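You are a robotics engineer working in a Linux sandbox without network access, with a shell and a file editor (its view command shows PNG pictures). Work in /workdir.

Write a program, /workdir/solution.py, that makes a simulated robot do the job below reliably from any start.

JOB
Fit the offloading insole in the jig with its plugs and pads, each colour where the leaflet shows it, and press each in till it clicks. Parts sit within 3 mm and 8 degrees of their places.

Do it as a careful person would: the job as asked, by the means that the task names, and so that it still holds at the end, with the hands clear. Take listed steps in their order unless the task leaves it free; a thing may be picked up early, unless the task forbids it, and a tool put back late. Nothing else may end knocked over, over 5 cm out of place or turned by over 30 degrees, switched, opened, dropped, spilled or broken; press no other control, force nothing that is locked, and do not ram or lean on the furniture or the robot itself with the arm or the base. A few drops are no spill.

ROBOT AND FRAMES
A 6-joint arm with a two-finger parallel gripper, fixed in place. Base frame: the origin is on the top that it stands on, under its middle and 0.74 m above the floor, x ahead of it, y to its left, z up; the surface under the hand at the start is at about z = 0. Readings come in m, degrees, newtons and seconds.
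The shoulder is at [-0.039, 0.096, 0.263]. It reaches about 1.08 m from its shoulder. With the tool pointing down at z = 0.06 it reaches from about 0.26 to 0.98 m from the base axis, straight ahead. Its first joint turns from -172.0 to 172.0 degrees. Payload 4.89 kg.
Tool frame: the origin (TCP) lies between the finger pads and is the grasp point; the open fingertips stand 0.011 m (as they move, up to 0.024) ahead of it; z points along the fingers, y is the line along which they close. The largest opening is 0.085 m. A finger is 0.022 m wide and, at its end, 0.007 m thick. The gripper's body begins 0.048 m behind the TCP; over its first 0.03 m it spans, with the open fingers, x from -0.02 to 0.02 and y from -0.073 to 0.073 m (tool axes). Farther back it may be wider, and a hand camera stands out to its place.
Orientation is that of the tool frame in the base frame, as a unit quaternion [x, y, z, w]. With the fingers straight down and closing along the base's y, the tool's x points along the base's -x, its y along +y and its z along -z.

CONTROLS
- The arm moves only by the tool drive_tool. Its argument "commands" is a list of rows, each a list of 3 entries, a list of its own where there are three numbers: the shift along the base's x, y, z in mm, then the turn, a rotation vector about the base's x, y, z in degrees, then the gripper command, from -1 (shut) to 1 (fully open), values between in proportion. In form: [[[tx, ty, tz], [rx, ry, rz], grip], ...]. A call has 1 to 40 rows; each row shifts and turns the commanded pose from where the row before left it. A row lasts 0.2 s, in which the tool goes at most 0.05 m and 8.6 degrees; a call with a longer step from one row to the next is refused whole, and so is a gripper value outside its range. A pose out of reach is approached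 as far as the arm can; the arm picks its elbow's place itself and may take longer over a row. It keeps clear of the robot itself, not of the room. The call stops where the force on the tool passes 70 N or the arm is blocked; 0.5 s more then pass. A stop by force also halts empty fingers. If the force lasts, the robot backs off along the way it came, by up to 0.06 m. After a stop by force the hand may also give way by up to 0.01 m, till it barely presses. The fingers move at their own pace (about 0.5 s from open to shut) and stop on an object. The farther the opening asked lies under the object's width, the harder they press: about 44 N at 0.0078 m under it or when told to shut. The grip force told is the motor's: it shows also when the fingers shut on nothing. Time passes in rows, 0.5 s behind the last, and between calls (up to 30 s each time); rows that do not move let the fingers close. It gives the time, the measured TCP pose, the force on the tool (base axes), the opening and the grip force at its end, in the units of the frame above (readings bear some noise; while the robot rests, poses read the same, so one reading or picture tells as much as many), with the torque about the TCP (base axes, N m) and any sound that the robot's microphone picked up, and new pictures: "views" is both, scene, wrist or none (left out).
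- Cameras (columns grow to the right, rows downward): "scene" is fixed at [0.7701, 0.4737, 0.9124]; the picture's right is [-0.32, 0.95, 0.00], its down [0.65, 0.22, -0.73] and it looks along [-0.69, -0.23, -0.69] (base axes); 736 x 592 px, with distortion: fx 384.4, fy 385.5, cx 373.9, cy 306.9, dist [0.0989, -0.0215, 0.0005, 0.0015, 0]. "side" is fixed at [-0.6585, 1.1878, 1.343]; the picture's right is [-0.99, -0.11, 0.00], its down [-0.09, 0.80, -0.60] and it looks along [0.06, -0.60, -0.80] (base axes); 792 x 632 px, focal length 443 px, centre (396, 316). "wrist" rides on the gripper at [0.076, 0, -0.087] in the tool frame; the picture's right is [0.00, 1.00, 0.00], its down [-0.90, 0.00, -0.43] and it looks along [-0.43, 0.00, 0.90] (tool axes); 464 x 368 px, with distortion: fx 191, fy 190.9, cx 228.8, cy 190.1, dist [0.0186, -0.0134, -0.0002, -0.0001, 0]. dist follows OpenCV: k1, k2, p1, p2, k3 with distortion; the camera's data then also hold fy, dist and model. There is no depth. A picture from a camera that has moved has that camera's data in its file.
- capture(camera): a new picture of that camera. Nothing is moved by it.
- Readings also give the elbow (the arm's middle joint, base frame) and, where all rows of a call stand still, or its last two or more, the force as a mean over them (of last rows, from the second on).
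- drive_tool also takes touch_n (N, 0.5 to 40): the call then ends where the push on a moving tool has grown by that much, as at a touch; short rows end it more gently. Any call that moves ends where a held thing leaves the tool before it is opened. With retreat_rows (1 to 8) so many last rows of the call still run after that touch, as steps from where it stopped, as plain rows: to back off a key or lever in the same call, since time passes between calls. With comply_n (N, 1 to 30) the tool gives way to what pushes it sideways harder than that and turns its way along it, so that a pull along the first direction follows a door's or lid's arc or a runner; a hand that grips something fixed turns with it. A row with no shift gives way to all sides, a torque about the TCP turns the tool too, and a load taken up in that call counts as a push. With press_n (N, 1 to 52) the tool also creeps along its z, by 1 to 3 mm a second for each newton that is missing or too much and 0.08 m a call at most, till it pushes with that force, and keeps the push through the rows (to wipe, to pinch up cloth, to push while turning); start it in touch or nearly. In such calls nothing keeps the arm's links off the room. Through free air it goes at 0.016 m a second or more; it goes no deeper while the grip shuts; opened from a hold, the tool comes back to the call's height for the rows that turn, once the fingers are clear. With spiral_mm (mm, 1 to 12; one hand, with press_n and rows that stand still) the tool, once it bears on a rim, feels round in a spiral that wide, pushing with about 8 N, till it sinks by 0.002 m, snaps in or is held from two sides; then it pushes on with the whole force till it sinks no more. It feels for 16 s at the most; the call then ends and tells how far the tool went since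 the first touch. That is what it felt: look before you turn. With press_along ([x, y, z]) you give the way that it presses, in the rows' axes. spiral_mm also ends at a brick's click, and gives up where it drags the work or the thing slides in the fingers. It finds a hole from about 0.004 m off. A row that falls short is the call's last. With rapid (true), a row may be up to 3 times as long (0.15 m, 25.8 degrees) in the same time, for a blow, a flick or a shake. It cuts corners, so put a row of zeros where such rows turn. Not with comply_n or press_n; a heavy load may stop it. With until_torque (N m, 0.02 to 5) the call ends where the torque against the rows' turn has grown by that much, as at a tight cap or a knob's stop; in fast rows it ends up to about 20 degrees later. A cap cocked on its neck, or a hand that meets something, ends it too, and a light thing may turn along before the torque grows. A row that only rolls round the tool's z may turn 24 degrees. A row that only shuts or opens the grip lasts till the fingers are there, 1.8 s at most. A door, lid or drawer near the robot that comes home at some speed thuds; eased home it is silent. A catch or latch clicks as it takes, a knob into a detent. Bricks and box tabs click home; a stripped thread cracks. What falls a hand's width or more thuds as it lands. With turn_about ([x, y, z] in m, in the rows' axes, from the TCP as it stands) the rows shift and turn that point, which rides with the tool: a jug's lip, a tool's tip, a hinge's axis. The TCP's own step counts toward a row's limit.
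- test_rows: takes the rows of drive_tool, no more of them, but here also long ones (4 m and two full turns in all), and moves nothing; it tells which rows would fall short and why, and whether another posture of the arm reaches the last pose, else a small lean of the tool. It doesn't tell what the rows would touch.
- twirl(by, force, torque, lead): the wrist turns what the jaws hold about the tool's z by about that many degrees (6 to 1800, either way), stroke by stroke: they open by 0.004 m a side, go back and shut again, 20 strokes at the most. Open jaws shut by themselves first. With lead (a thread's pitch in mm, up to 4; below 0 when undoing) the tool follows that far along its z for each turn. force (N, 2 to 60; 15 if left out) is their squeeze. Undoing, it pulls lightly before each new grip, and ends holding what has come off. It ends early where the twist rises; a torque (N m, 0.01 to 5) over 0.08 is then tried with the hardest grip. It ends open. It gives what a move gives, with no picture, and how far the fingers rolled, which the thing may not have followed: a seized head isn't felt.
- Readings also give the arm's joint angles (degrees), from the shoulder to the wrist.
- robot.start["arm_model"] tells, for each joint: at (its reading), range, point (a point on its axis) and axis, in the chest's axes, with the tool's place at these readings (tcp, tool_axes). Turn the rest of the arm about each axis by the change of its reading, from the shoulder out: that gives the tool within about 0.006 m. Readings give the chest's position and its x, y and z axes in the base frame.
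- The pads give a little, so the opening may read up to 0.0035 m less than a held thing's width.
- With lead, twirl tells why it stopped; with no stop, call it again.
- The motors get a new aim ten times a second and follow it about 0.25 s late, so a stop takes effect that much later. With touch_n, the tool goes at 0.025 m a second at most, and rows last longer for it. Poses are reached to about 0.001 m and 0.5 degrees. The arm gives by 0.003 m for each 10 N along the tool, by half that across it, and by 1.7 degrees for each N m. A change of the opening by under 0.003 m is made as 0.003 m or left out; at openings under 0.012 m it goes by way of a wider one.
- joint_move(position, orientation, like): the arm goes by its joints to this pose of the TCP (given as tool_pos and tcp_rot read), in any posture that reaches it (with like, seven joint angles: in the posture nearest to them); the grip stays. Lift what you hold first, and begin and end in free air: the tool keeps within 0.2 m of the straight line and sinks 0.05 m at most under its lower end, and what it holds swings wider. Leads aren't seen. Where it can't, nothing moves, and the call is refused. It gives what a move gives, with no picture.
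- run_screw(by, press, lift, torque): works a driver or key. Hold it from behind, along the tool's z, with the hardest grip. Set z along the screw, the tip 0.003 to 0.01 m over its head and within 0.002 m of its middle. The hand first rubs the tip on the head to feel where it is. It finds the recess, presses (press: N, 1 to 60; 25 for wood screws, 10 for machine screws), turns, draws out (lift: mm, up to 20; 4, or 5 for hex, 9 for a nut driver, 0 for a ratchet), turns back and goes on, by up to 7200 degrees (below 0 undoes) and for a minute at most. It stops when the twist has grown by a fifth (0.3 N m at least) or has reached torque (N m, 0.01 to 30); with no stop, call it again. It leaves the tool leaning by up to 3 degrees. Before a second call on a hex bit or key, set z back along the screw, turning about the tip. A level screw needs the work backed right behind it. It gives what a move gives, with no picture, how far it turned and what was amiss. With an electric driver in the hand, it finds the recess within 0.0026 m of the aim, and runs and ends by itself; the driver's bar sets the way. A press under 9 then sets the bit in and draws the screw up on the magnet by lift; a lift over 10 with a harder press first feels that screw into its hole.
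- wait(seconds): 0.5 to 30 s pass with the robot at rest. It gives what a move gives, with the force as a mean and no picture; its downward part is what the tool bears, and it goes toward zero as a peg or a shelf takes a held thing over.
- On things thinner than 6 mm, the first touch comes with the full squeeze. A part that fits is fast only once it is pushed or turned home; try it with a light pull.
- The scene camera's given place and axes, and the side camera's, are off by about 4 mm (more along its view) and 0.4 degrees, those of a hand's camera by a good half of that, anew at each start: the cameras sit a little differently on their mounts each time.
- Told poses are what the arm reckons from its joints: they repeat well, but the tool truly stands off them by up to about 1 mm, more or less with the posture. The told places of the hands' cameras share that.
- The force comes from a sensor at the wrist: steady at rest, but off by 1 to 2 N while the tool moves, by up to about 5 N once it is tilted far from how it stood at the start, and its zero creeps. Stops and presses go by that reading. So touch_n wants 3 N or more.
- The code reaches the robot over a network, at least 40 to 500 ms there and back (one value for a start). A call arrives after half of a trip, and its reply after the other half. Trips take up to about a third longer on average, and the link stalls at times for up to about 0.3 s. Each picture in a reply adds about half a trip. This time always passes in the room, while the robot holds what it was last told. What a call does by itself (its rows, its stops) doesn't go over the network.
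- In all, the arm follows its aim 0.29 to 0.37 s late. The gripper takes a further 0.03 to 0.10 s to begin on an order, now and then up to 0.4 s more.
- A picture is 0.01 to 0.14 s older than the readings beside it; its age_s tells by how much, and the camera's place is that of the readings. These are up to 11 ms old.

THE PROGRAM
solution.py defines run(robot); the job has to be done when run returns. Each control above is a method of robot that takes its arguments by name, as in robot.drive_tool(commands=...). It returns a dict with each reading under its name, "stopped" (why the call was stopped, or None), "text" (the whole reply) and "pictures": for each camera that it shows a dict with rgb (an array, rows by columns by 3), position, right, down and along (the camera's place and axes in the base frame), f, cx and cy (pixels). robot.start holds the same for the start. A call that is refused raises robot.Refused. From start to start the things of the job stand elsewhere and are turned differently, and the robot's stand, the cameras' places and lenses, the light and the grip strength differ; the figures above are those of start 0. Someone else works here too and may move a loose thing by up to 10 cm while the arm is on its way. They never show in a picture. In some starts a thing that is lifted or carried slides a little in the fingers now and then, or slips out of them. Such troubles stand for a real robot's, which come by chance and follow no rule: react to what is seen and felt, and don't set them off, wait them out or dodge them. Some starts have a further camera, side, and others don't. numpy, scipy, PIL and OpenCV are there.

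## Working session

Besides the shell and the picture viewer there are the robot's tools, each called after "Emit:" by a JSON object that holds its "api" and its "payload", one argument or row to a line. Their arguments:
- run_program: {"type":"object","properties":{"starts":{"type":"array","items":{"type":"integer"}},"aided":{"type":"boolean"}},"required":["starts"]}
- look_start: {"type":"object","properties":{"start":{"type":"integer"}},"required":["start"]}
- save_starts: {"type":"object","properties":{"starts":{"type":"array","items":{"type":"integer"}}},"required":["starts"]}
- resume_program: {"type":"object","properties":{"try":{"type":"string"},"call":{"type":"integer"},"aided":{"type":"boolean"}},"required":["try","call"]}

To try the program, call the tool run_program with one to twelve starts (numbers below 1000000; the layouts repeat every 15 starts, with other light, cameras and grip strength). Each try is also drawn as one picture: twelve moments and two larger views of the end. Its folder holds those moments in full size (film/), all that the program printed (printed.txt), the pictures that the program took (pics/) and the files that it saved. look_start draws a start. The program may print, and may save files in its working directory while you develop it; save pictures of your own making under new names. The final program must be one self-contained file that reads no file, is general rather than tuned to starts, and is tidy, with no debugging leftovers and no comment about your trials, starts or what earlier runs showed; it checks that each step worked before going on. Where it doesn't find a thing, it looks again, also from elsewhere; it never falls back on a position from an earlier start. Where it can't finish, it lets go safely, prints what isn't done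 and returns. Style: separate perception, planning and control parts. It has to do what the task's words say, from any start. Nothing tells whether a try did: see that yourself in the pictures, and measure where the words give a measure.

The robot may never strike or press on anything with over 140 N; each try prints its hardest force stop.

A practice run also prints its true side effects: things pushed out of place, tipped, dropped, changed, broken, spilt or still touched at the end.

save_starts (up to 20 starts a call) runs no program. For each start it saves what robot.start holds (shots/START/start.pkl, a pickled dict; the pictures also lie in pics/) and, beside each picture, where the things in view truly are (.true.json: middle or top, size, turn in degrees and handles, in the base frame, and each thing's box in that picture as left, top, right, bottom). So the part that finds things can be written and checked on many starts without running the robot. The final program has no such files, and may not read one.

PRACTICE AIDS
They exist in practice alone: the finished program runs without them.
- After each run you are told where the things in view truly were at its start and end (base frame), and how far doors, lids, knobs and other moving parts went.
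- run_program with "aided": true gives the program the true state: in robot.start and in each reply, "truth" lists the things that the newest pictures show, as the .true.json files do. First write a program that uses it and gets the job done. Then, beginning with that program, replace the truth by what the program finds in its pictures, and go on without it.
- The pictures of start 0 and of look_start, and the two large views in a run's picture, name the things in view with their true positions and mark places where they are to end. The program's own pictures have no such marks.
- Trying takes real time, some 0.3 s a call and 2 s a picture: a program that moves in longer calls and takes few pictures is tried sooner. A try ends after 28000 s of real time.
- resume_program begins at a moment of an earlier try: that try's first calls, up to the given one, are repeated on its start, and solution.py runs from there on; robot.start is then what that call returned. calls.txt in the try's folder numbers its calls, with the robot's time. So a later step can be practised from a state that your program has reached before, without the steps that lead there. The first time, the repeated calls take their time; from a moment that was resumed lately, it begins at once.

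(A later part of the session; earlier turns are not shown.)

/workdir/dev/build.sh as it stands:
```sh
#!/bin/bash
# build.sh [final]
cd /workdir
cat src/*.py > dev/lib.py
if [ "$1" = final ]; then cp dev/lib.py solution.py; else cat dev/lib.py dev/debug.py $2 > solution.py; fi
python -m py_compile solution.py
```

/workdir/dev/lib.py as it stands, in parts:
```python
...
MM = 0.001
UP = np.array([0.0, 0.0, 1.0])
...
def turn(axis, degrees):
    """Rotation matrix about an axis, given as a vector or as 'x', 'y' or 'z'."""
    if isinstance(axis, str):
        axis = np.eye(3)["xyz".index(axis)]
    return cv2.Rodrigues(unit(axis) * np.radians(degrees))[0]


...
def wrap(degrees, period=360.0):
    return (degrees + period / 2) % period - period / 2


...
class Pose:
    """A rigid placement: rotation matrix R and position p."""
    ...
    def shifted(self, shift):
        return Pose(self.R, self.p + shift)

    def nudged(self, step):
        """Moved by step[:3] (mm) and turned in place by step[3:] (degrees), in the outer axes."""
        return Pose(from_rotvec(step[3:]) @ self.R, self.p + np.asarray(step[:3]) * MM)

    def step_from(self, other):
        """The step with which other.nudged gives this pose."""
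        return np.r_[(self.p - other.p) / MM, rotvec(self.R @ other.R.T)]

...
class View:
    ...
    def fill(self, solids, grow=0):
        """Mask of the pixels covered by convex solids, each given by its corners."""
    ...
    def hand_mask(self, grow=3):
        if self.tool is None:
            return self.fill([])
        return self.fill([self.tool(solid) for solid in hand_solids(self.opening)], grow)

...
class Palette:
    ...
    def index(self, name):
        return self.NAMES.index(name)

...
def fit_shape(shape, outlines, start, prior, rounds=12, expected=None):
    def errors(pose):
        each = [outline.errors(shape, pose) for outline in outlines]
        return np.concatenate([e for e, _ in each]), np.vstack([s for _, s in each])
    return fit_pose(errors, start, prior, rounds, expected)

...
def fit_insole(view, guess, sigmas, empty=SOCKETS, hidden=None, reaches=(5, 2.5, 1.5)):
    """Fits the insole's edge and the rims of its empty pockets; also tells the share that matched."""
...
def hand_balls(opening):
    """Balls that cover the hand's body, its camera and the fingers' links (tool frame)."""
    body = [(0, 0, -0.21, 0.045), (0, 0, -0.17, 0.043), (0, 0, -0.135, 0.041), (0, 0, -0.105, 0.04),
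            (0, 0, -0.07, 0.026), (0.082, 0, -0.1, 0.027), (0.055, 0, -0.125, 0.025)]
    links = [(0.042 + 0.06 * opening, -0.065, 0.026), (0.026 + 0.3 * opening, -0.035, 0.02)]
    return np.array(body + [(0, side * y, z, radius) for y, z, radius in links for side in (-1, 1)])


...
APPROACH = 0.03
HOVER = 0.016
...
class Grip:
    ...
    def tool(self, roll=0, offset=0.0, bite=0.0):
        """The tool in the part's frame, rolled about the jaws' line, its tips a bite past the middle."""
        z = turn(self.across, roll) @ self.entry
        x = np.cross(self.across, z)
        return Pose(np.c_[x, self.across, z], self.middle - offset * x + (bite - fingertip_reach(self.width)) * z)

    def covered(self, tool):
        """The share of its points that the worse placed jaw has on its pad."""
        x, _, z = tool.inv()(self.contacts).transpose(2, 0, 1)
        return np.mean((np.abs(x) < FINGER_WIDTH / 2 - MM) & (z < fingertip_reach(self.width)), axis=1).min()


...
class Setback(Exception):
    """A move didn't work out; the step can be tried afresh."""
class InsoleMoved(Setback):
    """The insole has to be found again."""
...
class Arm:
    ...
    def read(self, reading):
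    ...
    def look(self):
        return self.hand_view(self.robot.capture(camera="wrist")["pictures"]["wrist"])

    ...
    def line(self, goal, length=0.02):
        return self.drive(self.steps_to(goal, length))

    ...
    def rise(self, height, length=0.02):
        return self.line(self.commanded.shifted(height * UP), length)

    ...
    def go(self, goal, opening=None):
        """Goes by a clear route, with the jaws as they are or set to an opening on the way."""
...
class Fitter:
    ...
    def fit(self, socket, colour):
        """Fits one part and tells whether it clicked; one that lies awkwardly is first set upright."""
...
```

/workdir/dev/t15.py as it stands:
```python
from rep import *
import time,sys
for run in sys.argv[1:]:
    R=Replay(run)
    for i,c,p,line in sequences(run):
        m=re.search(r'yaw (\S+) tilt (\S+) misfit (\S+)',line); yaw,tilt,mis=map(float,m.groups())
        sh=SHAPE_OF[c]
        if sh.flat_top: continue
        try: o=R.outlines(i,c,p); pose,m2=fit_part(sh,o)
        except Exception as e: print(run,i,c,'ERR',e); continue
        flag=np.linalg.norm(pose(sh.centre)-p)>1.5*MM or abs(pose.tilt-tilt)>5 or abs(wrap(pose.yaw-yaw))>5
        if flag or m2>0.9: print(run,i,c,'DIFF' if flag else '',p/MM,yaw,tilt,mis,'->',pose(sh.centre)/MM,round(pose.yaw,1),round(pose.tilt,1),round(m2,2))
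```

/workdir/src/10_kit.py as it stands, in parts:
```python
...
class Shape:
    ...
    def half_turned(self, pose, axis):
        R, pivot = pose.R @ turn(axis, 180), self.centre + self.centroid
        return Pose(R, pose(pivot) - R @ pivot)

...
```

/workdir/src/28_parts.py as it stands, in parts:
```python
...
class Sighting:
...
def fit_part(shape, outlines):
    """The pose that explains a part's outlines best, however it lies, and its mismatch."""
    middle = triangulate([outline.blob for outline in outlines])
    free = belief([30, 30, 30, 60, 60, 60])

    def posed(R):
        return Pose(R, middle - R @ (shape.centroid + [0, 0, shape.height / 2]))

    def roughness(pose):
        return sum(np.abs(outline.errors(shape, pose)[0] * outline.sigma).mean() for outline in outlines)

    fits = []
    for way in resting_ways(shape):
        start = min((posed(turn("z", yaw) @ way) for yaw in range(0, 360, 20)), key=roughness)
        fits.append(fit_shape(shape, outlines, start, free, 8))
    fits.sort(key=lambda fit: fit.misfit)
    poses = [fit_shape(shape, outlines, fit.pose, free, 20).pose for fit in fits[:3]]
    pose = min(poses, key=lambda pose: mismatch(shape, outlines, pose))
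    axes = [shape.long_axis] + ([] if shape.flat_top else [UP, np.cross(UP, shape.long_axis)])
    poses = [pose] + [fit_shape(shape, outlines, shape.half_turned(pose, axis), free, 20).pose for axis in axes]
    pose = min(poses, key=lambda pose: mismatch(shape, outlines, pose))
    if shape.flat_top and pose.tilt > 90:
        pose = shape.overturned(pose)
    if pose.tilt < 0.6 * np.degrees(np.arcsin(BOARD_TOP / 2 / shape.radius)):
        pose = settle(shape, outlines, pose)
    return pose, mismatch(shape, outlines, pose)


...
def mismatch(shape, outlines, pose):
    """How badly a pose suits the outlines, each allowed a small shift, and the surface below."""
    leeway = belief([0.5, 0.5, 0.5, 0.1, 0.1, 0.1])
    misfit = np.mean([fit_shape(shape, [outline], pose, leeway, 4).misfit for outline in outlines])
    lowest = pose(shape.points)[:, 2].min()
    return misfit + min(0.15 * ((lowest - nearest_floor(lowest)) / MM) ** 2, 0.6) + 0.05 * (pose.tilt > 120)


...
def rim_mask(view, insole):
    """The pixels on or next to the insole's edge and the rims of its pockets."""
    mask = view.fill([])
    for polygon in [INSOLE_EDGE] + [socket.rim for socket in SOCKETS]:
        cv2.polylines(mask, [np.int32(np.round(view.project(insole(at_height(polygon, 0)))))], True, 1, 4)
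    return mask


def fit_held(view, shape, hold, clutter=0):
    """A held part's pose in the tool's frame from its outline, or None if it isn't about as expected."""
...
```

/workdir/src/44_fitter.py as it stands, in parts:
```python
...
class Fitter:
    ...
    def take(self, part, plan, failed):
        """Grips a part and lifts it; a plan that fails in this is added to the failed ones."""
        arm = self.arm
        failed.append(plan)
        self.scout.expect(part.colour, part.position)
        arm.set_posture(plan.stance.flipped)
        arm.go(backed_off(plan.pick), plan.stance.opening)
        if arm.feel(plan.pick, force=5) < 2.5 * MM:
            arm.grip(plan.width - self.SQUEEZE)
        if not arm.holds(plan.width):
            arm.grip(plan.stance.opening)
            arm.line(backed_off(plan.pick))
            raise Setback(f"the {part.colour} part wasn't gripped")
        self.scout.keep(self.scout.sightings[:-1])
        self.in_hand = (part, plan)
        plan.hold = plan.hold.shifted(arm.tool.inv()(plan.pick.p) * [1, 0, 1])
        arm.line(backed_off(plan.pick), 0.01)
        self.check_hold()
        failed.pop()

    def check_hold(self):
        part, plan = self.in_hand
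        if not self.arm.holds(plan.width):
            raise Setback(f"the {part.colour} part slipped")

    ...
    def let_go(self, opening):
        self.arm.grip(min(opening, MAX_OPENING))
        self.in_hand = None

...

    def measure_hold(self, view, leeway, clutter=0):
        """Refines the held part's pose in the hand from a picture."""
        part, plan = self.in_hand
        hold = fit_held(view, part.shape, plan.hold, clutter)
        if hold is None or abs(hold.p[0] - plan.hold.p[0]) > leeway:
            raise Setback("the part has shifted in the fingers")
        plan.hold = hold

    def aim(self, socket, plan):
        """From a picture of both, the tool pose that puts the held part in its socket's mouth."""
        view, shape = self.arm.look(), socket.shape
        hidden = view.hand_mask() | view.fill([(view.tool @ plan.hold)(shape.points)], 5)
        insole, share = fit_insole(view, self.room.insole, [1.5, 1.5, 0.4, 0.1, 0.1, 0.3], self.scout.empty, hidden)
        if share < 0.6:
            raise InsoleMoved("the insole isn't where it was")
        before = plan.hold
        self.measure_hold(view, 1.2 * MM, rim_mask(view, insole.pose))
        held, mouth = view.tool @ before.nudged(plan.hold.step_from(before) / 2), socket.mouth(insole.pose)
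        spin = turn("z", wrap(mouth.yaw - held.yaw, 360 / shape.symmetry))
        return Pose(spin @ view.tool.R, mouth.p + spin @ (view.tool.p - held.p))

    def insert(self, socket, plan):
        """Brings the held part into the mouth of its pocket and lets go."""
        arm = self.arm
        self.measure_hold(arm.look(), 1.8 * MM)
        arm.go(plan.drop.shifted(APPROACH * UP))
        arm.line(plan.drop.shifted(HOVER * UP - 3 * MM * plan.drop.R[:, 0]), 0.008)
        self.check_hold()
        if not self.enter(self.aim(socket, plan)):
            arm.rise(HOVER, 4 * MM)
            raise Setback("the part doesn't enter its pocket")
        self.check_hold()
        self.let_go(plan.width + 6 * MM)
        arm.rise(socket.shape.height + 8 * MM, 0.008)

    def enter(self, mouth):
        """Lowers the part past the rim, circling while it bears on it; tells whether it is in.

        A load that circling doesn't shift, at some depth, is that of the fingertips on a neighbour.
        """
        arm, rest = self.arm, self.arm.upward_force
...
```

```bash
cd /workdir; python3 - <<'E'
def sub(f, a, b):
    s=open(f).read(); assert s.count(a)==1,(f,a,s.count(a)); open(f,'w').write(s.replace(a,b))
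f='src/28_parts.py'
s=open(f).read()
i,j=s.index('    fits = []\n    for way in'),s.index('    if shape.flat_top and pose.tilt > 90')
s=s[:i]+'''    starts = [min((posed(turn("z", yaw + half) @ way) for yaw in range(0, 180, 20)), key=roughness)
              for way in resting_ways(shape) for half in (0, 180)]
    fits = sorted((fit_shape(shape, outlines, start, free, 8) for start in starts), key=lambda fit: fit.misfit)
    poses = [fit_shape(shape, outlines, fit.pose, free, 20).pose for fit in fits[:4]]
    pose = min(poses, key=lambda pose: mismatch(shape, outlines, pose))
    axes = [shape.long_axis] + ([] if shape.flat_top else [UP, np.cross(UP, shape.long_axis)])
    poses = [pose] + [fit_shape(shape, outlines, shape.half_turned(pose, axis), free, 20).pose for axis in axes]
    pose = min(poses, key=lambda pose: mismatch(shape, outlines, pose))
'''+s[j:]
open(f,'w').write(s)
E
dev/build.sh; cd dev; sed -i 's/m2>0.9/m2>1.3/' t15.py; time (python3 t15.py 014_start0 014_start4 015_start13 015_start14 015_start5 > /tmp/a.txt &  python3 t15.py 016_start1 016_start6 016_start10 016_start11 > /tmp/b.txt; wait); cat /tmp/a.txt /tmp/b.txt; cd ..; for r in runs/01[456]_start*; do grep -B3 "has shifted" $r/printed.txt | grep -E "held|shifted" | sed "s|^|$(basename $r) |" | cut -c1-140; done
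```

```text
015_start13 115 green DIFF [843.55 290.46   9.77] -46.2 87.6 2.58 -> [844.88 288.32   9.67] 126.8 88.2 0.54
016_start1 103 purple DIFF [ 306.26 -145.77   14.18] -173.2 20.9 4.06 -> [ 307.65 -145.84   13.47] 4.2 0.0 0.37
016_start11 170 orange DIFF [ 370.44 -730.4    15.1 ] 22.7 92.8 1.48 -> [ 370.38 -729.6    14.94] -156.2 91.0 0.76
014_start0 [ 481.6 # 58]   held [-0.25  0.1   0.08 -0.   -0.01  0.29]
014_start0 [ 486.1 # 59]   held [-1.56  0.02 -0.05  0.    0.01 -0.67]
014_start0 third ball: the part has shifted in the fingers; trying again
014_start0 [ 990.5 #118]   held [-0.43  0.06  0.15  0.01  0.07 -0.4 ]
014_start0 [ 998.6 #119]   held [ 1.94 -0.3  -0.04 -0.   -0.14  2.04]
014_start0 forefoot dome: the part has shifted in the fingers; trying again
014_start4 [ 436.9 # 60]   held [-1.69 -0.32  0.05 -0.   -0.   -0.18]
014_start4 [ 440.7 # 61]   held [ 1.33 -0.1   0.06 -0.   -0.03 -0.54]
014_start4 fifth ball: the part has shifted in the fingers; trying again
014_start4 [ 585.5 # 81]   held [-0.14 -0.25  0.07 -0.   -0.02 -0.  ]
014_start4 [ 589.3 # 82]   held [ 1.76 -0.09  0.07  0.   -0.04 -1.04]
014_start4 fourth ball: the part has shifted in the fingers; trying again
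015_start13 [ 103.2 # 18]   held [ 0.1   0.29  0.07  0.   -0.01  0.17]
015_start13 [ 106.7 # 19]   held None
015_start13 big toe: the part has shifted in the fingers; trying again
015_start13 [ 536.0 # 69]   held [0.21 0.32 0.06 0.   0.   0.21]
015_start13 [ 539.6 # 70]   held [ 1.85  0.01  0.05  0.   -0.01  0.11]
015_start13 fifth ball: the part has shifted in the fingers; trying again
015_start13 [1193.7 #148]   held [-0.28  0.53  0.36  0.01  0.48 -0.06]
015_start13 [1199.3 #149]   held [ 1.46 -0.06  0.15  0.01  0.19 -3.97]
015_start13 forefoot dome: the part has shifted in the fingers; trying again
015_start14 [ 952.2 #108]   held [-2.03  0.09  0.36  0.03  0.43 -0.71]
015_start14 forefoot dome: the part has shifted in the fingers; trying again
016_start1 [1573.0 #185]   held [-0.76  0.42  0.09 -0.01  0.2  -2.04]
016_start1 [1580.6 #186]   held [-1.54  0.53 -0.09  0.01 -0.16 -2.06]
016_start1 toe bar: the part has shifted in the fingers; trying again
016_start1 [1617.2 #191]   held [ 0.04  0.39  0.07 -0.01  0.08 -1.75]
016_start1 [1621.6 #192]   held None
016_start1 toe bar: the part has shifted in the fingers; trying again
016_start10 [ 719.2 # 82]   held [-0.05 -0.05  0.13 -0.   -0.02  0.6 ]
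016_start10 [ 723.9 # 83]   held None
016_start10 third ball: the part has shifted in the fingers; trying again
016_start10 [ 785.4 # 90]   held [-0.06  0.04  0.09 -0.   -0.01  0.48]
016_start10 [ 789.2 # 91]   held None
016_start10 third ball: the part has shifted in the fingers; trying again
016_start11 [ 349.7 # 51]   held [-0.13  0.54  0.07  0.03 -0.03 -1.28]
016_start11 [ 353.6 # 52]   held None
016_start11 third ball: the part has shifted in the fingers; trying again
016_start11 [ 476.6 # 66]   held [-0.13  0.34  0.04  0.   -0.01  0.07]
016_start11 [ 481.6 # 67]   held None
016_start11 third ball: the part has shifted in the fingers; trying again
016_start11 [ 554.7 # 76]   held [-0.31  0.36  0.04  0.01 -0.01 -0.76]
016_start11 [ 558.0 # 77]   held [-1.38  0.14 -0.05  0.    0.02  0.4 ]
016_start11 third ball: the part has shifted in the fingers; trying again
real	0m30.696s
user	0m47.960s
sys	0m2.088s
```

```bash
cd /workdir; python3 dev/held.py 016_start11 "[(51,'blue'),(66,'blue'),(76,'blue')]"; cp pics/v.png /tmp/a.png; python3 dev/held.py 016_start10 "[(82,'blue'),(90,'blue'),(81,'blue')]"; python3 -c "
import cv2,numpy as np
cv2.imwrite('pics/v.png',cv2.resize(np.hstack([cv2.imread('/tmp/a.png'),cv2.imread('pics/v.png')]),None,fx=.8,fy=.8))"
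```

```text
(no output)
```

View /workdir/pics/v.png

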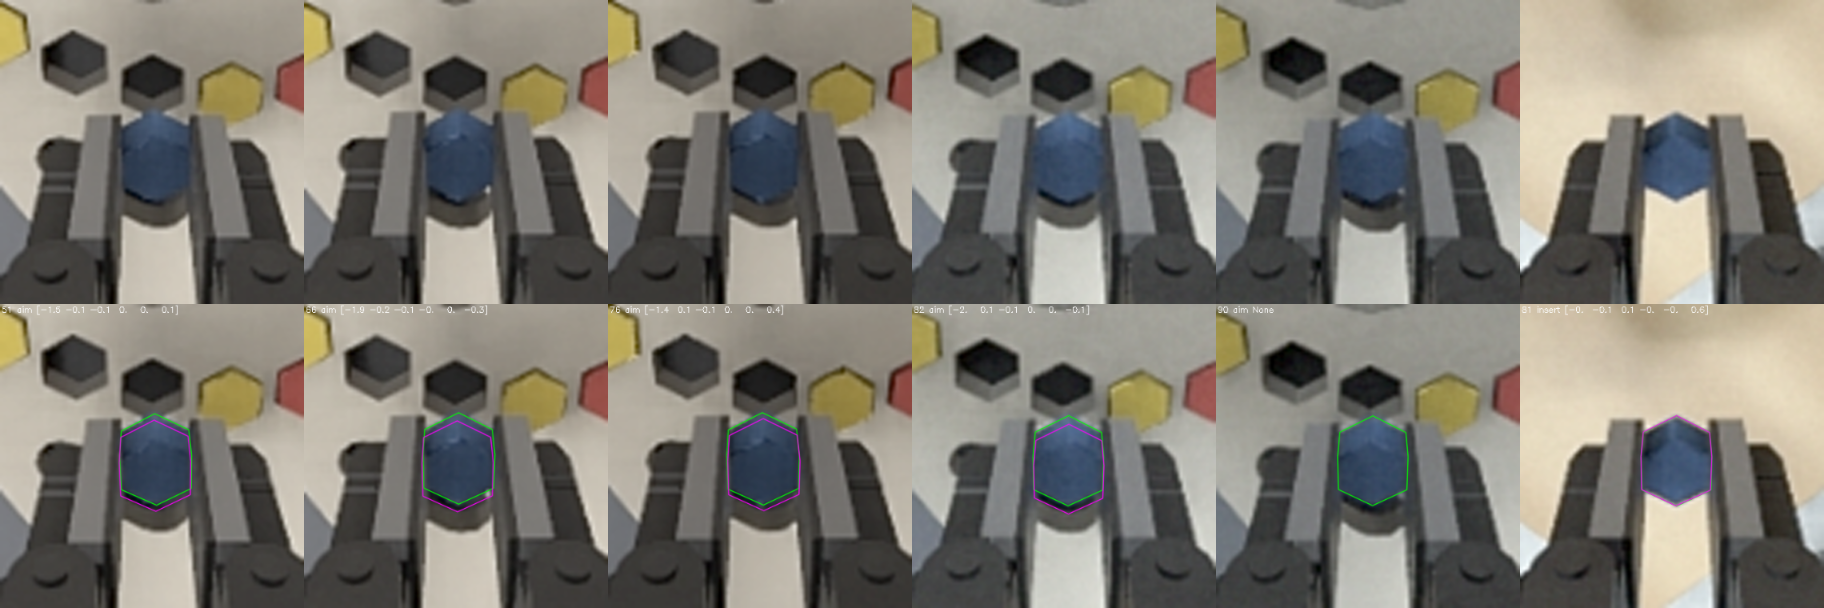

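```bash
cd /workdir; python3 - <<'E'
f='src/44_fitter.py'
s=open(f).read()
i,j=s.index('    def measure_hold('),s.index('        self.check_hold()\n        self.let_go(plan.width + 6')
s=s[:i]+'''    def measure_hold(self, view, leeway, clutter=0):
        """The held part's pose in the hand from a picture; None if it isn't within a leeway of the known one."""
        part, plan = self.in_hand
        hold = fit_held(view, part.shape, plan.hold, clutter)
        return hold if hold is not None and abs(hold.p[0] - plan.hold.p[0]) < leeway else None

    def aim(self, socket, plan):
        """From a picture of both, the tool pose that puts the held part in its socket's mouth.

        Rims behind the part can confuse its outline, so a doubtful look is repeated from elsewhere.
        """
        arm, shape = self.arm, socket.shape
        for back in (3 * MM, 10 * MM, -4 * MM):
            arm.line(plan.drop.shifted(HOVER * UP - back * plan.drop.R[:, 0]), 0.008)
            self.check_hold()
            view = arm.look()
            hidden = view.hand_mask() | view.fill([(view.tool @ plan.hold)(shape.points)], 5)
            fit, share = fit_insole(view, self.room.insole, [1.5, 1.5, 0.4, 0.1, 0.1, 0.3], self.scout.empty, hidden)
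            if share < 0.6:
                raise InsoleMoved("the insole isn't where it was")
            hold = self.measure_hold(view, 1.2 * MM, rim_mask(view, fit.pose))
            if hold is not None:
                plan.hold = plan.hold.nudged(hold.step_from(plan.hold) / 2)
                held, mouth = view.tool @ plan.hold, socket.mouth(fit.pose)
                spin = turn("z", wrap(mouth.yaw - held.yaw, 360 / shape.symmetry))
                return Pose(spin @ view.tool.R, mouth.p + spin @ (view.tool.p - held.p))
        raise Setback("the part has shifted in the fingers")

    def insert(self, socket, plan):
        """Brings the held part into the mouth of its pocket and lets go."""
        arm = self.arm
        hold = self.measure_hold(arm.look(), 1.8 * MM)
        if hold is None:
            raise Setback("the part doesn't sit in the fingers as planned")
        plan.hold = hold
        arm.go(plan.drop.shifted(APPROACH * UP))
        if not self.enter(self.aim(socket, plan)):
            arm.rise(HOVER, 4 * MM)
            raise Setback("the part doesn't enter its pocket")
'''+s[j:]
open(f,'w').write(s)
E
dev/build.sh; python3 -c "import solution"
```

```text
(no output)
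```

Emit:
{"api": "run_program", "payload": {
  "starts": [1,11,2,7]
}}

```text
start 1: the program ran to its end; ended at 1462 s after 794 calls; force stops 0; side effects: none; picture: runs/017_start1/film.png
truly, at the start (base frame, m): heel plug middle [0.328, 0.611, 0.013], turned -18.0 degrees; arch pad middle [0.399, 0.572, 0.015], turned -21.0 degrees; side wedge middle [0.307, -0.144, 0.014], turned 4.0 degrees; forefoot dome middle [0.36, 0.048, 0.014], turned -102.0 degrees; toe bar middle [0.221, 0.613, 0.014], turned 42.0 degrees; soft plug middle [0.384, -0.013, 0.013], turned 131.0 degrees; medium plug middle [0.319, 0.689, 0.013], turned 120.0 degrees; firm plug middle [0.348, -0.236, 0.007], turned -160.0 degrees; firm plug middle [0.183, 0.489, 0.013], turned -78.0 degrees; medium plug middle [0.185, -0.052, 0.013], turned -110.0 degrees; soft plug middle [0.127, 0.637, 0.013], turned -112.0 degrees; insole leaflet middle [0.528, 0.228, 0.133], turned -86.0 degrees; blue shorts middle [0.549, 0.633, 0.032], its own corners (two of the hem, then the upper outer ends) [[0.508, 0.674, 0.001], [0.536, 0.547, 0.002], [0.585, 0.582, 0.002], [0.595, 0.718, 0.001]], the middle of its top edge [0.656, 0.629, 0.004], 23% lying open
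truly, at the end (base frame, m): heel plug middle [0.221, 0.338, 0.019], turned -9.0 degrees; arch pad middle [0.235, 0.262, 0.023], turned -90.0 degrees; side wedge middle [0.199, 0.265, 0.021], turned -90.0 degrees; forefoot dome middle [0.221, 0.206, 0.022], turned -91.0 degrees; toe bar middle [0.211, 0.138, 0.021], turned -91.0 degrees; soft plug middle [0.247, 0.114, 0.019], turned 150.0 degrees; medium plug middle [0.186, 0.179, 0.019], turned 89.0 degrees; firm plug middle [0.203, 0.171, 0.019], turned 90.0 degrees; firm plug middle [0.221, 0.166, 0.019], turned -89.0 degrees; medium plug middle [0.239, 0.164, 0.019], turned -90.0 degrees; soft plug middle [0.257, 0.167, 0.019], turned -90.0 degrees; offloading insole middle [0.221, 0.23, 0.017], turned -90.0 degrees; insole jig middle [0.225, 0.23, 0.01], turned -90.0 degrees; insole leaflet middle [0.528, 0.228, 0.133], turned -86.0 degrees; insole right board middle [0.26, -0.092, 0.004], turned -90.0 degrees; insole left board middle [0.256, 0.565, 0.004], turned -93.0 degrees
129]   feel in put_down short 1.1 [0.3, 0.3, 0.4]
[1225.0 #133] fit green [331.  479.9  13.5] yaw -20.4 tilt 0.0 misfit 0.49 low 8.0
[1235.6 #133]   grip asked 16.6 reads 23.7 force 27
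[1237.4 #134]   held [ 0.33 -0.23  0.19  0.02  0.54 -1.27]
[1243.0 #135]   insole [-0.39 -0.28  0.3   0.03  0.   -0.25] share 0.91
[1243.0 #135]   held [ 0.23 -0.08 -0.13 -0.01 -0.35  0.15]
[1249.4 #135]   entry 4 [-0.21 -0.08 -3.18  0.28] [2.0, 2.0, 0.5] [-0.03, -0.08, 0.0]
[1257.3 #135]   feel in bed_in short 3.9 [-0.2, 0.1, -0.3]
[1258.7 #135]    ['heard: snap'] [-3.2, -1.2, 14.1] z 55.1
arch: the green part clicked in
[1279.3 #139] fit orange [220.28 612.35  13.52] yaw 41.8 tilt 0.0 misfit 1.04 low 8.0
[1279.3 #139]   no direct plan
[1279.3 #139]   move [218.02 622.66  33.29] lean 0 dip -0 head 98 -> [228.94 490.82  33.27] lean 0 dip -0 head 98 w 15.0 open 25.0 flipped False hold [10.53 -0.73 19.77] result tilt 0
[1291.4 #139]   grip asked 8.0 reads 14.7 force 27
[1303.5 #139] flip to True
[1328.9 #143] fit orange [230.97 480.33  13.49] yaw 40.1 tilt 0.0 misfit 0.57 low 8.0
[1340.7 #143]   grip asked 8.0 reads 14.1 force 25
[1342.5 #144]   held [-0.29  0.42  0.17 -0.    0.5  -1.49]
[1349.8 #145]   insole [-0.33 -0.97 -0.07 -0.08  0.03  0.07] share 0.81
[1349.8 #145]   held [-0.92  0.59 -0.08  0.01 -0.2  -1.85]
[1354.0 #145]   entry 4 [-0.25 -0.01 -1.84  0.12] [-0.5, 0.1, 0.1] [0.0, -0.08, -0.01]
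[1362.2 #145]   feel in bed_in short 3.2 [-0.3, -0.1, 1.2]
[1367.9 #145]    ['heard: snap'] [1.3, -1.1, 33.2] z 50.0
toe bar: the orange part clicked in
[1383.0 #149] fit teal [359.06  47.98  10.93] yaw -101.6 tilt 22.7 misfit 0.71 low -0.8
[1383.0 #149]   move [358.96  51.55  31.46] lean 23 dip -23 head 93 -> [360.63 125.79  25.32] lean 0 dip -0 head 93 w 27.0 open 37.0 flipped True hold [-4.58 -0.64 20.32] result tilt 0
[1394.4 #149]   grip asked 20.0 reads 27.3 force 27
[1423.1 #153] fit teal [360.84 130.07   5.26] yaw -102.0 tilt 0.0 misfit 0.34 low -0.2
[1436.7 #153]   grip asked 20.0 reads 27.3 force 27
[1438.5 #154]   held [-0.12  0.2   0.33  0.01  0.42 -0.86]
[1443.0 #155]   insole [-0.1  -0.94  0.28 -0.05  0.01  0.1 ] share 0.97
[1443.0 #155]   held [ 0.37 -0.35 -0.06 -0.   -0.22 -0.1 ]
[1447.1 #155]   entry 4 [ 0.13 -0.35 -3.71  0.22] [0.2, 0.3, -0.2] [-0.05, 0.03, 0.0]
[1455.1 #155]   feel in bed_in short 3.6 [-0.1, 0.1, 1.3]
[1458.2 #155]    ['heard: snap'] [0.8, 1.1, 16.3] z 52.5
forefoot dome: the teal part clicked in
All parts are fitted.
[1461.9 #155] end; cpu 40

start 11: the program ran to its end; ended at 904 s after 587 calls; force stops 0; side effects: none; picture: runs/017_start11/film.png
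truly, at the start (base frame, m): heel plug middle [0.149, -0.878, 0.013], turned 106.0 degrees; arch pad middle [0.152, -0.803, 0.016], turned -85.0 degrees; side wedge middle [0.211, -0.256, 0.014], turned 152.0 degrees; forefoot dome middle [0.163, -0.047, 0.013], turned 87.0 degrees; toe bar middle [0.437, -0.856, 0.007], turned -90.0 degrees; soft plug middle [0.268, -0.127, 0.013], turned -69.0 degrees; medium plug middle [0.179, -0.699, 0.013], turned -58.0 degrees; firm plug middle [0.224, -0.179, 0.013], turned -7.0 degrees; firm plug middle [0.348, -0.732, 0.013], turned 106.0 degrees; medium plug middle [0.392, -0.176, 0.013], turned 75.0 degrees; soft plug middle [0.349, -0.867, 0.013], turned 1.0 degrees; offloading insole middle [0.329, -0.48, 0.017], turned 90.0 degrees; insole jig middle [0.325, -0.48, 0.01], turned 90.0 degrees; insole leaflet middle [0.009, -0.535, 0.133], turned 91.0 degrees; insole left board middle [0.28, -0.813, 0.004], turned 91.0 degrees
truly, at the end (base frame, m): heel plug middle [0.328, -0.588, 0.019], turned 100.0 degrees; arch pad middle [0.315, -0.513, 0.023], turned 90.0 degrees; side wedge middle [0.351, -0.516, 0.021], turned 90.0 degrees; forefoot dome middle [0.329, -0.456, 0.022], turned 91.0 degrees; toe bar middle [0.338, -0.388, 0.021], turned 90.0 degrees; medium plug middle [0.364, -0.43, 0.019], turned -31.0 degrees; firm plug middle [0.329, -0.416, 0.019], turned -30.0 degrees; firm plug middle [0.346, -0.422, 0.019], turned 90.0 degrees; medium plug middle [0.311, -0.414, 0.019], turned 89.0 degrees; soft plug middle [0.293, -0.417, 0.019], turned -30.0 degrees; offloading insole middle [0.329, -0.48, 0.017], turned 90.0 degrees; insole jig middle [0.325, -0.48, 0.01], turned 90.0 degrees; insole leaflet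 middle [0.009, -0.535, 0.133], turned 91.0 degrees; insole right board middle [0.314, -0.143, 0.004], turned 95.0 degrees; insole left board middle [0.279, -0.813, 0.004], turned 91.0 degrees
heard: snap'] [-3.8, 6.4, 36.3] z 49.9
toe bar: the orange part clicked in
[ 801.8 # 99] flip to True
[ 823.3 #102]   refused [ 227.01 -112.57   66.65] lean 15 dip 15 head -100
[ 823.3 #102]   refused [ 227.01 -112.57   66.65] lean 15 dip 15 head -100
[ 823.3 #102]   refused [ 227.01 -112.57   66.65] lean 15 dip 15 head -100
[ 823.3 #102]   refused [ 227.01 -112.57   66.65] lean 15 dip 15 head -100
[ 823.3 #102]   refused [ 227.01 -112.57   66.65] lean 15 dip 15 head -100
[ 823.3 #102]   refused [ 227.01 -112.57   66.65] lean 15 dip 15 head -100
[ 823.3 #102]   refused [ 227.01 -112.57   66.65] lean 15 dip 15 head -100
[ 823.3 #102]   refused [ 227.01 -112.57   66.65] lean 15 dip 15 head -100
[ 823.3 #102]   refused [ 227.01 -112.57   66.65] lean 15 dip 15 head -100
[ 823.3 #102]   refused [ 227.01 -112.57   66.65] lean 15 dip 15 head -100
[ 823.3 #102]   refused [ 227.01 -112.57   66.65] lean 15 dip 15 head -100
[ 823.3 #102]   explore 3 [  0.22  -0.09   0.07 260.09 -44.33   7.74] [  0.23  -0.11   0.07 260.11 -14.78   2.58]
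[ 823.3 #102]   refused [ 227.01 -112.57   66.65] lean 15 dip 15 head -100
[ 823.3 #102]   explore 3 [  0.22  -0.09   0.07 260.09 -44.33   7.74] [  0.23  -0.11   0.07 260.11 -14.78   2.58]
[ 823.3 #102]   refused [ 227.01 -112.57   66.65] lean 15 dip 15 head -100
[ 823.3 #102]   explore 3 [  0.22  -0.09   0.07 260.09 -44.33   7.74] [  0.23  -0.11   0.07 260.11 -14.78   2.58]
[ 823.3 #102]   refused [ 227.01 -112.57   66.65] lean 15 dip 15 head -100
[ 832.3 #103] fit teal [165.08 -48.09  11.93] yaw 84.9 tilt 34.5 misfit 0.47 low 0.4
[ 832.3 #103]   move [172.86 -54.61  31.7 ] lean 41 dip -37 head -11 -> [ 277.89 -217.38   31.35] lean 60 dip -60 head 49 w 35.9 open 40.9 flipped True hold [-5.27 -1.04 21.56] result tilt 10
[ 844.6 #103]   grip asked 28.9 reads 36.0 force 22
[ 855.7 #103]   feel in put_down short 1.4 [1.9, 0.4, 2.7]
[ 868.9 #107] fit teal [ 267.9  -229.79   13.52] yaw 153.6 tilt 0.0 misfit 0.20 low 8.0
[ 877.1 #107]   grip asked 20.0 reads 26.8 force 23
[ 878.7 #108]   held [ 0.31  0.37 -0.01  0.01 -0.11 -0.41]
[ 882.9 #109]   insole [-0.51 -0.43 -0.15  0.01 -0.01 -0.21] share 1.00
[ 882.9 #109]   held [-0.11  0.19  0.05  0.01  0.    1.5 ]
[ 888.2 #109]   entry 4 [-0.32  0.35 -3.05 -0.14] [0.4, 0.1, 0.6] [0.0, 0.05, 0.01]
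[ 895.6 #109]   feel in bed_in short 3.2 [0.8, -0.6, 1.0]
[ 900.4 #109]    ['heard: snap'] [-0.4, 0.2, 26.0] z 52.4
forefoot dome: the teal part clicked in
All parts are fitted.
[ 903.6 #109] end; cpu 25

start 2: the program ran to its end; ended at 916 s after 544 calls; force stops 0; side effects: none; picture: runs/017_start2/film.png
truly, at the start (base frame, m): heel plug middle [0.307, 0.865, 0.013], turned -63.0 degrees; arch pad middle [0.303, 0.783, 0.016], turned 147.0 degrees; side wedge middle [0.328, 0.101, 0.014], turned 25.0 degrees; forefoot dome middle [0.401, -0.017, 0.012], turned -117.0 degrees; toe bar middle [0.234, 0.879, 0.014], turned -32.0 degrees; medium plug middle [0.352, 0.89, 0.013], turned -28.0 degrees; firm plug middle [0.193, 0.679, 0.013], turned -72.0 degrees; medium plug middle [0.185, 0.148, 0.013], turned -110.0 degrees; soft plug middle [0.081, 0.711, 0.005], turned 154.0 degrees
truly, at the end (base frame, m): heel plug middle [0.222, 0.538, 0.019], turned -56.0 degrees; arch pad middle [0.236, 0.462, 0.023], turned -90.0 degrees; side wedge middle [0.2, 0.465, 0.021], turned -91.0 degrees; forefoot dome middle [0.222, 0.406, 0.022], turned -90.0 degrees; toe bar middle [0.212, 0.338, 0.021], turned -90.0 degrees; soft plug middle [0.247, 0.314, 0.019], turned -91.0 degrees; medium plug middle [0.187, 0.38, 0.019], turned -29.0 degrees; firm plug middle [0.204, 0.372, 0.019], turned 90.0 degrees; firm plug middle [0.222, 0.366, 0.019], turned -91.0 degrees; medium plug middle [0.24, 0.364, 0.019], turned -91.0 degrees; soft plug middle [0.258, 0.367, 0.019], turned 149.0 degrees; offloading insole middle [0.222, 0.43, 0.017], turned -90.0 degrees; insole jig middle [0.225, 0.43, 0.01], turned -90.0 degrees; insole leaflet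 middle [0.525, 0.464, 0.133], turned -89.0 degrees; insole right board middle [0.26, 0.108, 0.004], turned -90.0 degrees; insole left board middle [0.259, 0.763, 0.004], turned -87.0 degrees
eard: snap'] [1.5, 0.4, 14.9] z 50.7
side wedge: the purple part clicked in
[ 686.2 # 81] flip to False
[ 706.2 # 85] fit green [303.38 782.87  13.72] yaw 146.2 tilt 0.0 misfit 0.27 low 8.2
[ 721.4 # 85]   grip asked 16.6 reads 23.6 force 48
[ 722.9 # 86]   held [ 0.   -0.99  0.47 -0.06  1.02  0.45]
[ 729.2 # 87]   insole [ 0.97  0.76  0.18  0.06 -0.01 -0.12] share 0.90
[ 729.2 # 87]   held [ 0.37  0.02 -0.12  0.02 -0.52 -0.58]
[ 732.5 # 87]   entry 4 [ 0.46 -0.44 -1.74  0.09] [0.7, 0.4, 2.5] [-0.04, 0.15, 0.01]
[ 736.2 # 87]   entry 14 [ 0.96 -0.54 -2.44 -0.07] [0.8, -0.2, 1.7] [-0.02, 0.22, 0.02]
[ 744.3 # 87]   feel in bed_in short 2.9 [1.4, -0.4, 2.4]
[ 749.5 # 87]    ['heard: snap'] [-2.7, -6.3, 31.7] z 54.1
arch: the green part clicked in
[ 778.1 # 91] fit orange [232.52 878.01  13.42] yaw -32.8 tilt 0.0 misfit 1.15 low 7.9
[ 786.8 # 91]   grip asked 8.0 reads 13.9 force 49
[ 788.5 # 92]   held [ 0.14 -0.62  0.05 -0.03  0.07 -1.77]
[ 794.2 # 93]   insole [ 2.72  0.69 -0.09 -0.04  0.04 -0.14] share 0.90
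[ 794.2 # 93]   held [-1.06  0.44 -0.07  0.01 -0.15 -0.76]
[ 797.8 # 93]   entry 4 [-0.28 -0.41 -0.66  0.09] [-0.5, 1.1, 9.3] [-0.07, 0.19, 0.0]
[ 801.5 # 93]   entry 14 [ 0.22  0.09 -2.96  0.06] [0.4, 0.8, 1.5] [-0.08, 0.1, 0.0]
[ 809.2 # 93]   feel in bed_in short 2.9 [1.7, 0.0, 2.0]
[ 814.4 # 93]    ['heard: snap'] [-3.6, -1.7, 32.6] z 49.6
toe bar: the orange part clicked in
[ 835.5 # 97] fit teal [400.09 -14.6   11.05] yaw -123.1 tilt 42.5 misfit 1.07 low -0.0
[ 835.5 # 97]   move [406.86 -12.59  30.23] lean 13 dip -1 head -13 -> [324.49 180.45  36.29] lean 25 dip 25 head -43 w 37.5 open 47.5 flipped False hold [ 5.79  0.74 19.59] result tilt 15
[ 848.2 # 97]   grip asked 30.5 reads 37.5 force 47
[ 857.7 # 97]   feel in put_down short 1.0 [1.5, 2.6, 1.4]
[ 874.2 #101] fit teal [326.96 180.92  13.53] yaw -152.5 tilt 0.0 misfit 0.39 low 8.0
[ 885.5 #101]   grip asked 20.0 reads 26.7 force 48
[ 887.0 #102]   held [ 0.08 -1.04  0.53 -0.02  0.76  0.25]
[ 891.7 #103]   insole [ 1.61  0.24  0.19 -0.01 -0.01  0.21] share 0.99
[ 891.7 #103]   held [ 0.38 -0.   -0.03  0.02 -0.25  0.46]
[ 895.0 #103]   entry 4 [ 0.28  0.14 -1.51  0.02] [0.5, -0.7, 5.4] [0.01, 0.16, 0.03]
[ 898.7 #103]   entry 14 [ 0.68 -0.26 -2.91  0.27] [-0.1, 0.6, 1.9] [-0.05, 0.09, 0.01]
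[ 905.9 #103]   feel in bed_in short 3.1 [1.3, 0.8, 2.0]
[ 912.3 #103]    ['heard: snap'] [-4.6, -6.6, 39.1] z 52.1
forefoot dome: the teal part clicked in
All parts are fitted.
[ 915.9 #103] end; cpu 22

start 7: the program ran to its end; ended at 1318 s after 736 calls; force stops 0; side effects: none; picture: runs/017_start7/film.png
truly, at the start (base frame, m): heel plug middle [0.869, -0.403, 0.011], turned 32.0 degrees; arch pad middle [0.789, -0.404, 0.014], turned -41.0 degrees; side wedge middle [0.16, -0.369, 0.014], turned -7.0 degrees; forefoot dome middle [0.071, -0.35, 0.015], turned 115.0 degrees; toe bar middle [0.822, -0.217, 0.014], turned -88.0 degrees; soft plug middle [-0.015, -0.313, 0.013], turned -144.0 degrees; medium plug middle [0.621, -0.368, 0.013], turned -163.0 degrees; firm plug middle [0.145, -0.265, 0.013], turned -114.0 degrees; firm plug middle [0.672, -0.19, 0.013], turned -165.0 degrees; medium plug middle [0.155, -0.183, 0.013], turned 160.0 degrees; soft plug middle [0.879, -0.227, 0.013], turned 59.0 degrees; insole leaflet middle [0.41, -0.521, 0.133], turned -177.0 degrees; offloading insole middle [0.43, -0.221, 0.017], turned 180.0 degrees; insole jig middle [0.43, -0.225, 0.01], turned -180.0 degrees; insole right board middle [0.115, -0.258, 0.004], turned -180.0 degrees
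truly, at the end (base frame, m): heel plug middle [0.538, -0.221, 0.019], turned 54.0 degrees; arch pad middle [0.463, -0.235, 0.023], turned -180.0 degrees; side wedge middle [0.466, -0.199, 0.021], turned 180.0 degrees; forefoot dome middle [0.406, -0.221, 0.022], turned -180.0 degrees; toe bar middle [0.339, -0.212, 0.021], turned 180.0 degrees; soft plug middle [0.314, -0.247, 0.019], turned -120.0 degrees; medium plug middle [0.621, -0.368, 0.013], turned -163.0 degrees; firm plug middle [0.366, -0.221, 0.019], turned -60.0 degrees; firm plug middle [0.372, -0.204, 0.019], turned -180.0 degrees; medium plug middle [0.155, -0.183, 0.013], turned 160.0 degrees; soft plug middle [0.367, -0.257, 0.019], turned 60.0 degrees; offloading insole middle [0.43, -0.221, 0.017], turned 180.0 degrees; insole jig middle [0.43, -0.225, 0.01], turned 180.0 degrees; insole leaflet middle [0.41, -0.521, 0.133], turned -177.0 degrees; insole right board middle [0.115, -0.258, 0.004], turned -180.0 degrees; insole left board middle [0.752, -0.26, 0.004], turned -180.0 degrees
an 11 dip -2 head -48 -> [ 748.09 -337.81   34.8 ] lean 10 dip 10 head -48 w 23.9 open 33.9 flipped False hold [13.88 -2.39 19.08] result tilt 0
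[1073.0 #155]   grip asked 16.9 reads 24.0 force 32
[1097.4 #159] fit green [ 739.37 -331.69   13.52] yaw -43.0 tilt 0.0 misfit 0.26 low 8.0
[1108.3 #159]   grip asked 16.9 reads 24.0 force 32
[1110.2 #160]   held [-0.01 -0.67  0.25 -0.    0.41  1.5 ]
[1117.7 #161]   insole [ 0.49 -0.03  0.14 -0.02 -0.01 -0.39] share 0.96
[1117.7 #161]   held [ 0.46  0.02 -0.16 -0.04 -0.51  0.11]
[1121.8 #161]   entry 4 [-0.43 -0.57 -0.91  0.05] [-2.1, 0.6, 6.8] [0.21, -0.08, -0.03]
[1125.6 #161]   entry 14 [-0.63 -0.27 -2.81  0.16] [-0.9, -1.4, -0.1] [0.24, -0.19, -0.03]
[1133.9 #161]   feel in bed_in short 3.1 [-1.3, -1.4, 1.7]
[1141.0 #161]    ['heard: snap'] [-8.5, 5.3, 37.5] z 54.1
arch: the green part clicked in
[1159.0 #165] fit orange [ 820.82 -216.68   13.64] yaw -88.7 tilt 0.0 misfit 0.77 low 8.1
[1170.7 #165]   grip asked 8.0 reads 14.4 force 27
[1172.6 #166]   held [0.07 0.48 0.08 0.02 0.13 2.54]
[1178.8 #167]   insole [ 0.49 -0.2   0.29  0.02 -0.03 -0.07] share 1.00
[1178.8 #167]   held [0.78 0.22 0.08 0.   0.16 0.27]
[1184.1 #167]   entry 4 [ 0.3   0.53 -2.83 -0.03] [-0.8, -0.9, 0.1] [0.13, -0.12, -0.02]
[1193.1 #167]   feel in bed_in short 3.2 [-1.3, -1.5, 0.8]
[1198.9 #167]    ['heard: snap'] [-5.9, 3.4, 33.9] z 49.7
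toe bar: the orange part clicked in
[1200.7 #167] flip to True
[1235.0 #171] fit teal [  72.25 -349.77   13.61] yaw 114.8 tilt 0.0 misfit 0.24 low 8.1
[1235.0 #171]   no direct plan
[1235.0 #171]   move [  76.59 -345.18   34.03] lean 0 dip -0 head 40 -> [ 123.74 -325.52   33.52] lean 0 dip -0 head 40 w 37.5 open 47.5 flipped True hold [ 6.27 -0.74 20.42] result tilt 0
[1251.0 #171]   grip asked 30.5 reads 37.6 force 32
[1259.2 #171]   feel in put_down short 1.9 [-0.9, -1.6, 1.2]
[1276.5 #175] fit teal [ 119.6  -330.14   13.75] yaw 114.8 tilt 0.0 misfit 0.26 low 8.2
[1287.0 #175]   grip asked 20.0 reads 26.8 force 40
[1288.8 #176]   held [ 0.11 -0.17  0.21  0.    0.14  0.13]
[1296.0 #177]   insole [ 0.41 -0.14  0.23  0.02  0.02 -0.06] share 1.00
[1296.0 #177]   held [ 0.08  0.09 -0.02  0.   -0.11 -0.08]
[1300.0 #177]   entry 4 [ 0.02 -0.22 -2.62  0.18] [-1.4, -0.6, 0.6] [0.09, -0.2, 0.01]
[1308.1 #177]   feel in bed_in short 3.5 [-1.4, -1.0, 1.4]
[1313.8 #177]    ['heard: snap'] [-1.1, -1.7, 30.1] z 52.4
forefoot dome: the teal part clicked in
Not done: second ball, fifth ball
[1317.5 #177] end; cpu 55
```

```bash
cd /workdir
grep -vE "refused|explore|held|entry|insole \[|feel in|heard|way up" runs/017_start7/printed.txt | cut -c1-260 | head -90
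```

```text
[   0.0 #  0] search 0.68 [ 0.43 -0.22  0.02] 180
[   3.8 #  1] search 0.72 [ 0.43 -0.22  0.02] 180
[  26.9 #  5] calibrate [-1.9   2.3  -1.89 -0.15  0.08  0.02] [ 429.72 -220.92   22.94] 179.85
[  26.9 #  5] white [185.18 192.44 185.64]
[  33.0 #  6] leaflet (array([ 405.66, -420.88,    0.  ]), np.float64(-177.0))
[  33.0 #  6] colours ['red', 'red', 'yellow', 'blue', 'blue', 'yellow']
[  49.9 # 10] sightings yellow(0.154,-0.181)d0.6 blue(0.144,-0.264)d0.3 purple(0.160,-0.371)d0.0 red(-0.015,-0.313)d0.0 teal(0.071,-0.349)d0.0 yellow(0.622,-0.368)d0.0 yellow(0.395,-0.275)d2.2 blue(0.672,-0.189)d0.2 red(0.879,-0.227)d0.1 yellow(0.573,-0.229)d2
[  49.9 # 10] flip to True
[  92.8 # 14] fit red [ -15.24 -313.19   13.63] yaw 155.6 tilt 0.0 misfit 0.35 low 8.1
[ 107.4 # 17]   no direct plan
[ 107.4 # 17]   move [ -11.02 -315.1    35.14] lean 20 dip 20 head 156 -> [ 383.17 -358.1    26.93] lean 20 dip 20 head -144 w 14.0 open 24.0 flipped True hold [ 3.   0.  21.8] result tilt 0
[ 117.4 # 17]   grip asked 7.0 reads 14.0 force 41
[ 150.1 # 21] fit red [ 379.59 -360.04    5.71] yaw 34.8 tilt 0.0 misfit 0.30 low 0.2
[ 176.4 # 23]   grip asked 7.0 reads 14.0 force 41
big toe: the red part clicked in
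[ 201.1 # 25] flip to False
[ 224.3 # 29] fit red [ 878.73 -227.01   13.46] yaw 179.9 tilt 0.0 misfit 0.43 low 8.0
[ 238.7 # 29]   grip asked 7.0 reads 14.0 force 41
first ball: the red part clicked in
[ 266.4 # 31] flip to True
second ball: there is no free viewpoint; trying again
second ball: there is no free viewpoint; trying again
second ball: there is no free viewpoint; trying again
second ball: there is no free viewpoint; trying again
second ball: there is no free viewpoint; trying again
second ball: there is no free viewpoint; trying again
second ball: there is no free viewpoint; trying again
second ball: there is no free viewpoint; trying again
second ball: there is no free viewpoint; trying again
second ball: there is no free viewpoint; trying again
second ball: there is no free viewpoint; trying again
second ball: there is no free viewpoint; trying again
second ball: there is no free viewpoint; trying again
second ball: there is no free viewpoint; trying again
second ball: the yellow part could not be fitted
fifth ball: there is no free viewpoint; trying again
fifth ball: there is no free viewpoint; trying again
fifth ball: there is no free viewpoint; trying again
fifth ball: there is no free viewpoint; trying again
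fifth ball: there is no free viewpoint; trying again
fifth ball: there is no free viewpoint; trying again
fifth ball: there is no free viewpoint; trying again
fifth ball: there is no free viewpoint; trying again
fifth ball: there is no free viewpoint; trying again
fifth ball: there is no free viewpoint; trying again
fifth ball: there is no free viewpoint; trying again
fifth ball: there is no free viewpoint; trying again
fifth ball: there is no free viewpoint; trying again
fifth ball: there is no free viewpoint; trying again
fifth ball: the yellow part could not be fitted
[ 738.6 #119] fit blue [ 144.82 -264.74   13.74] yaw 65.9 tilt 0.0 misfit 0.33 low 8.2
[ 762.7 #121]   grip asked 7.0 reads 14.0 force 40
third ball: the blue part clicked in
[ 791.7 #123] flip to False
[ 813.3 #127] fit blue [ 671.56 -190.24   13.74] yaw 14.8 tilt 0.0 misfit 0.35 low 8.2
[ 847.5 #130]   grip asked 7.0 reads 14.0 force 41
fourth ball: the blue part clicked in
[ 895.2 #138] fit pink [ 868.8  -403.62   10.77] yaw -25.1 tilt 19.5 misfit 0.45 low -0.1
[ 902.3 #139]   move [ 868.56 -410.01   30.55] lean 10 dip -9 head -78 -> [ 679.47 -280.9    34.38] lean 10 dip 10 head -78 w 35.7 open 45.7 flipped False hold [ 3.   -0.   20.57] result tilt 0
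[ 915.8 #139]   grip asked 28.7 reads 35.6 force 32
[ 938.5 #143] fit pink [ 679.74 -280.67   13.61] yaw 43.7 tilt 0.0 misfit 0.37 low 8.1
[ 948.3 #143]   grip asked 28.7 reads 36.0 force 32
heel: the pink part clicked in
[ 996.0 #149] fit purple [ 160.7  -370.47   13.67] yaw -6.9 tilt 0.0 misfit 0.48 low 8.2
[1010.6 #149]   grip asked 11.7 reads 18.0 force 28
side wedge: the purple part clicked in
[1059.5 #155] fit green [ 787.44 -402.79   11.26] yaw -42.6 tilt 15.7 misfit 0.45 low -0.0
[1059.5 #155]   move [ 796.28 -414.27   30.03] lean 11 dip -2 head -48 -> [ 748.09 -337.81   34.8 ] lean 10 dip 10 head -48 w 23.9 open 33.9 flipped False hold [13.88 -2.39 19.08] result tilt 0
[1073.0 #155]   grip asked 16.9 reads 24.0 force 32
[1097.4 #159] fit green [ 739.37 -331.69   13.52] yaw -43.0 tilt 0.0 misfit 0.26 low 8.0
[1108.3 #159]   grip asked 16.9 reads 24.0 force 32
arch: the green part clicked in
[1159.0 #165] fit orange [ 820.82 -216.68   13.64] yaw -88.7 tilt 0.0 misfit 0.77 low 8.1
[1170.7 #165]   grip asked 8.0 reads 14.4 force 27
toe bar: the orange part clicked in
[1200.7 #167] flip to True
[1235.0 #171] fit teal [  72.25 -349.77   13.61] yaw 114.8 tilt 0.0 misfit 0.24 low 8.1
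[1235.0 #171]   no direct plan
[1235.0 #171]   move [  76.59 -345.18   34.03] lean 0 dip -0 head 40 -> [ 123.74 -325.52   33.52] lean 0 dip -0 head 40 w 37.5 open 47.5 flipped True hold [ 6.27 -0.74 20.42] result tilt 0
[1251.0 #171]   grip asked 30.5 reads 37.6 force 32
[1276.5 #175] fit teal [ 119.6  -330.14   13.75] yaw 114.8 tilt 0.0 misfit 0.26 low 8.2
[1287.0 #175]   grip asked 20.0 reads 26.8 force 40
forefoot dome: the teal part clicked in
Not done: second ball, fifth ball
[1317.5 #177] end; cpu 55
```

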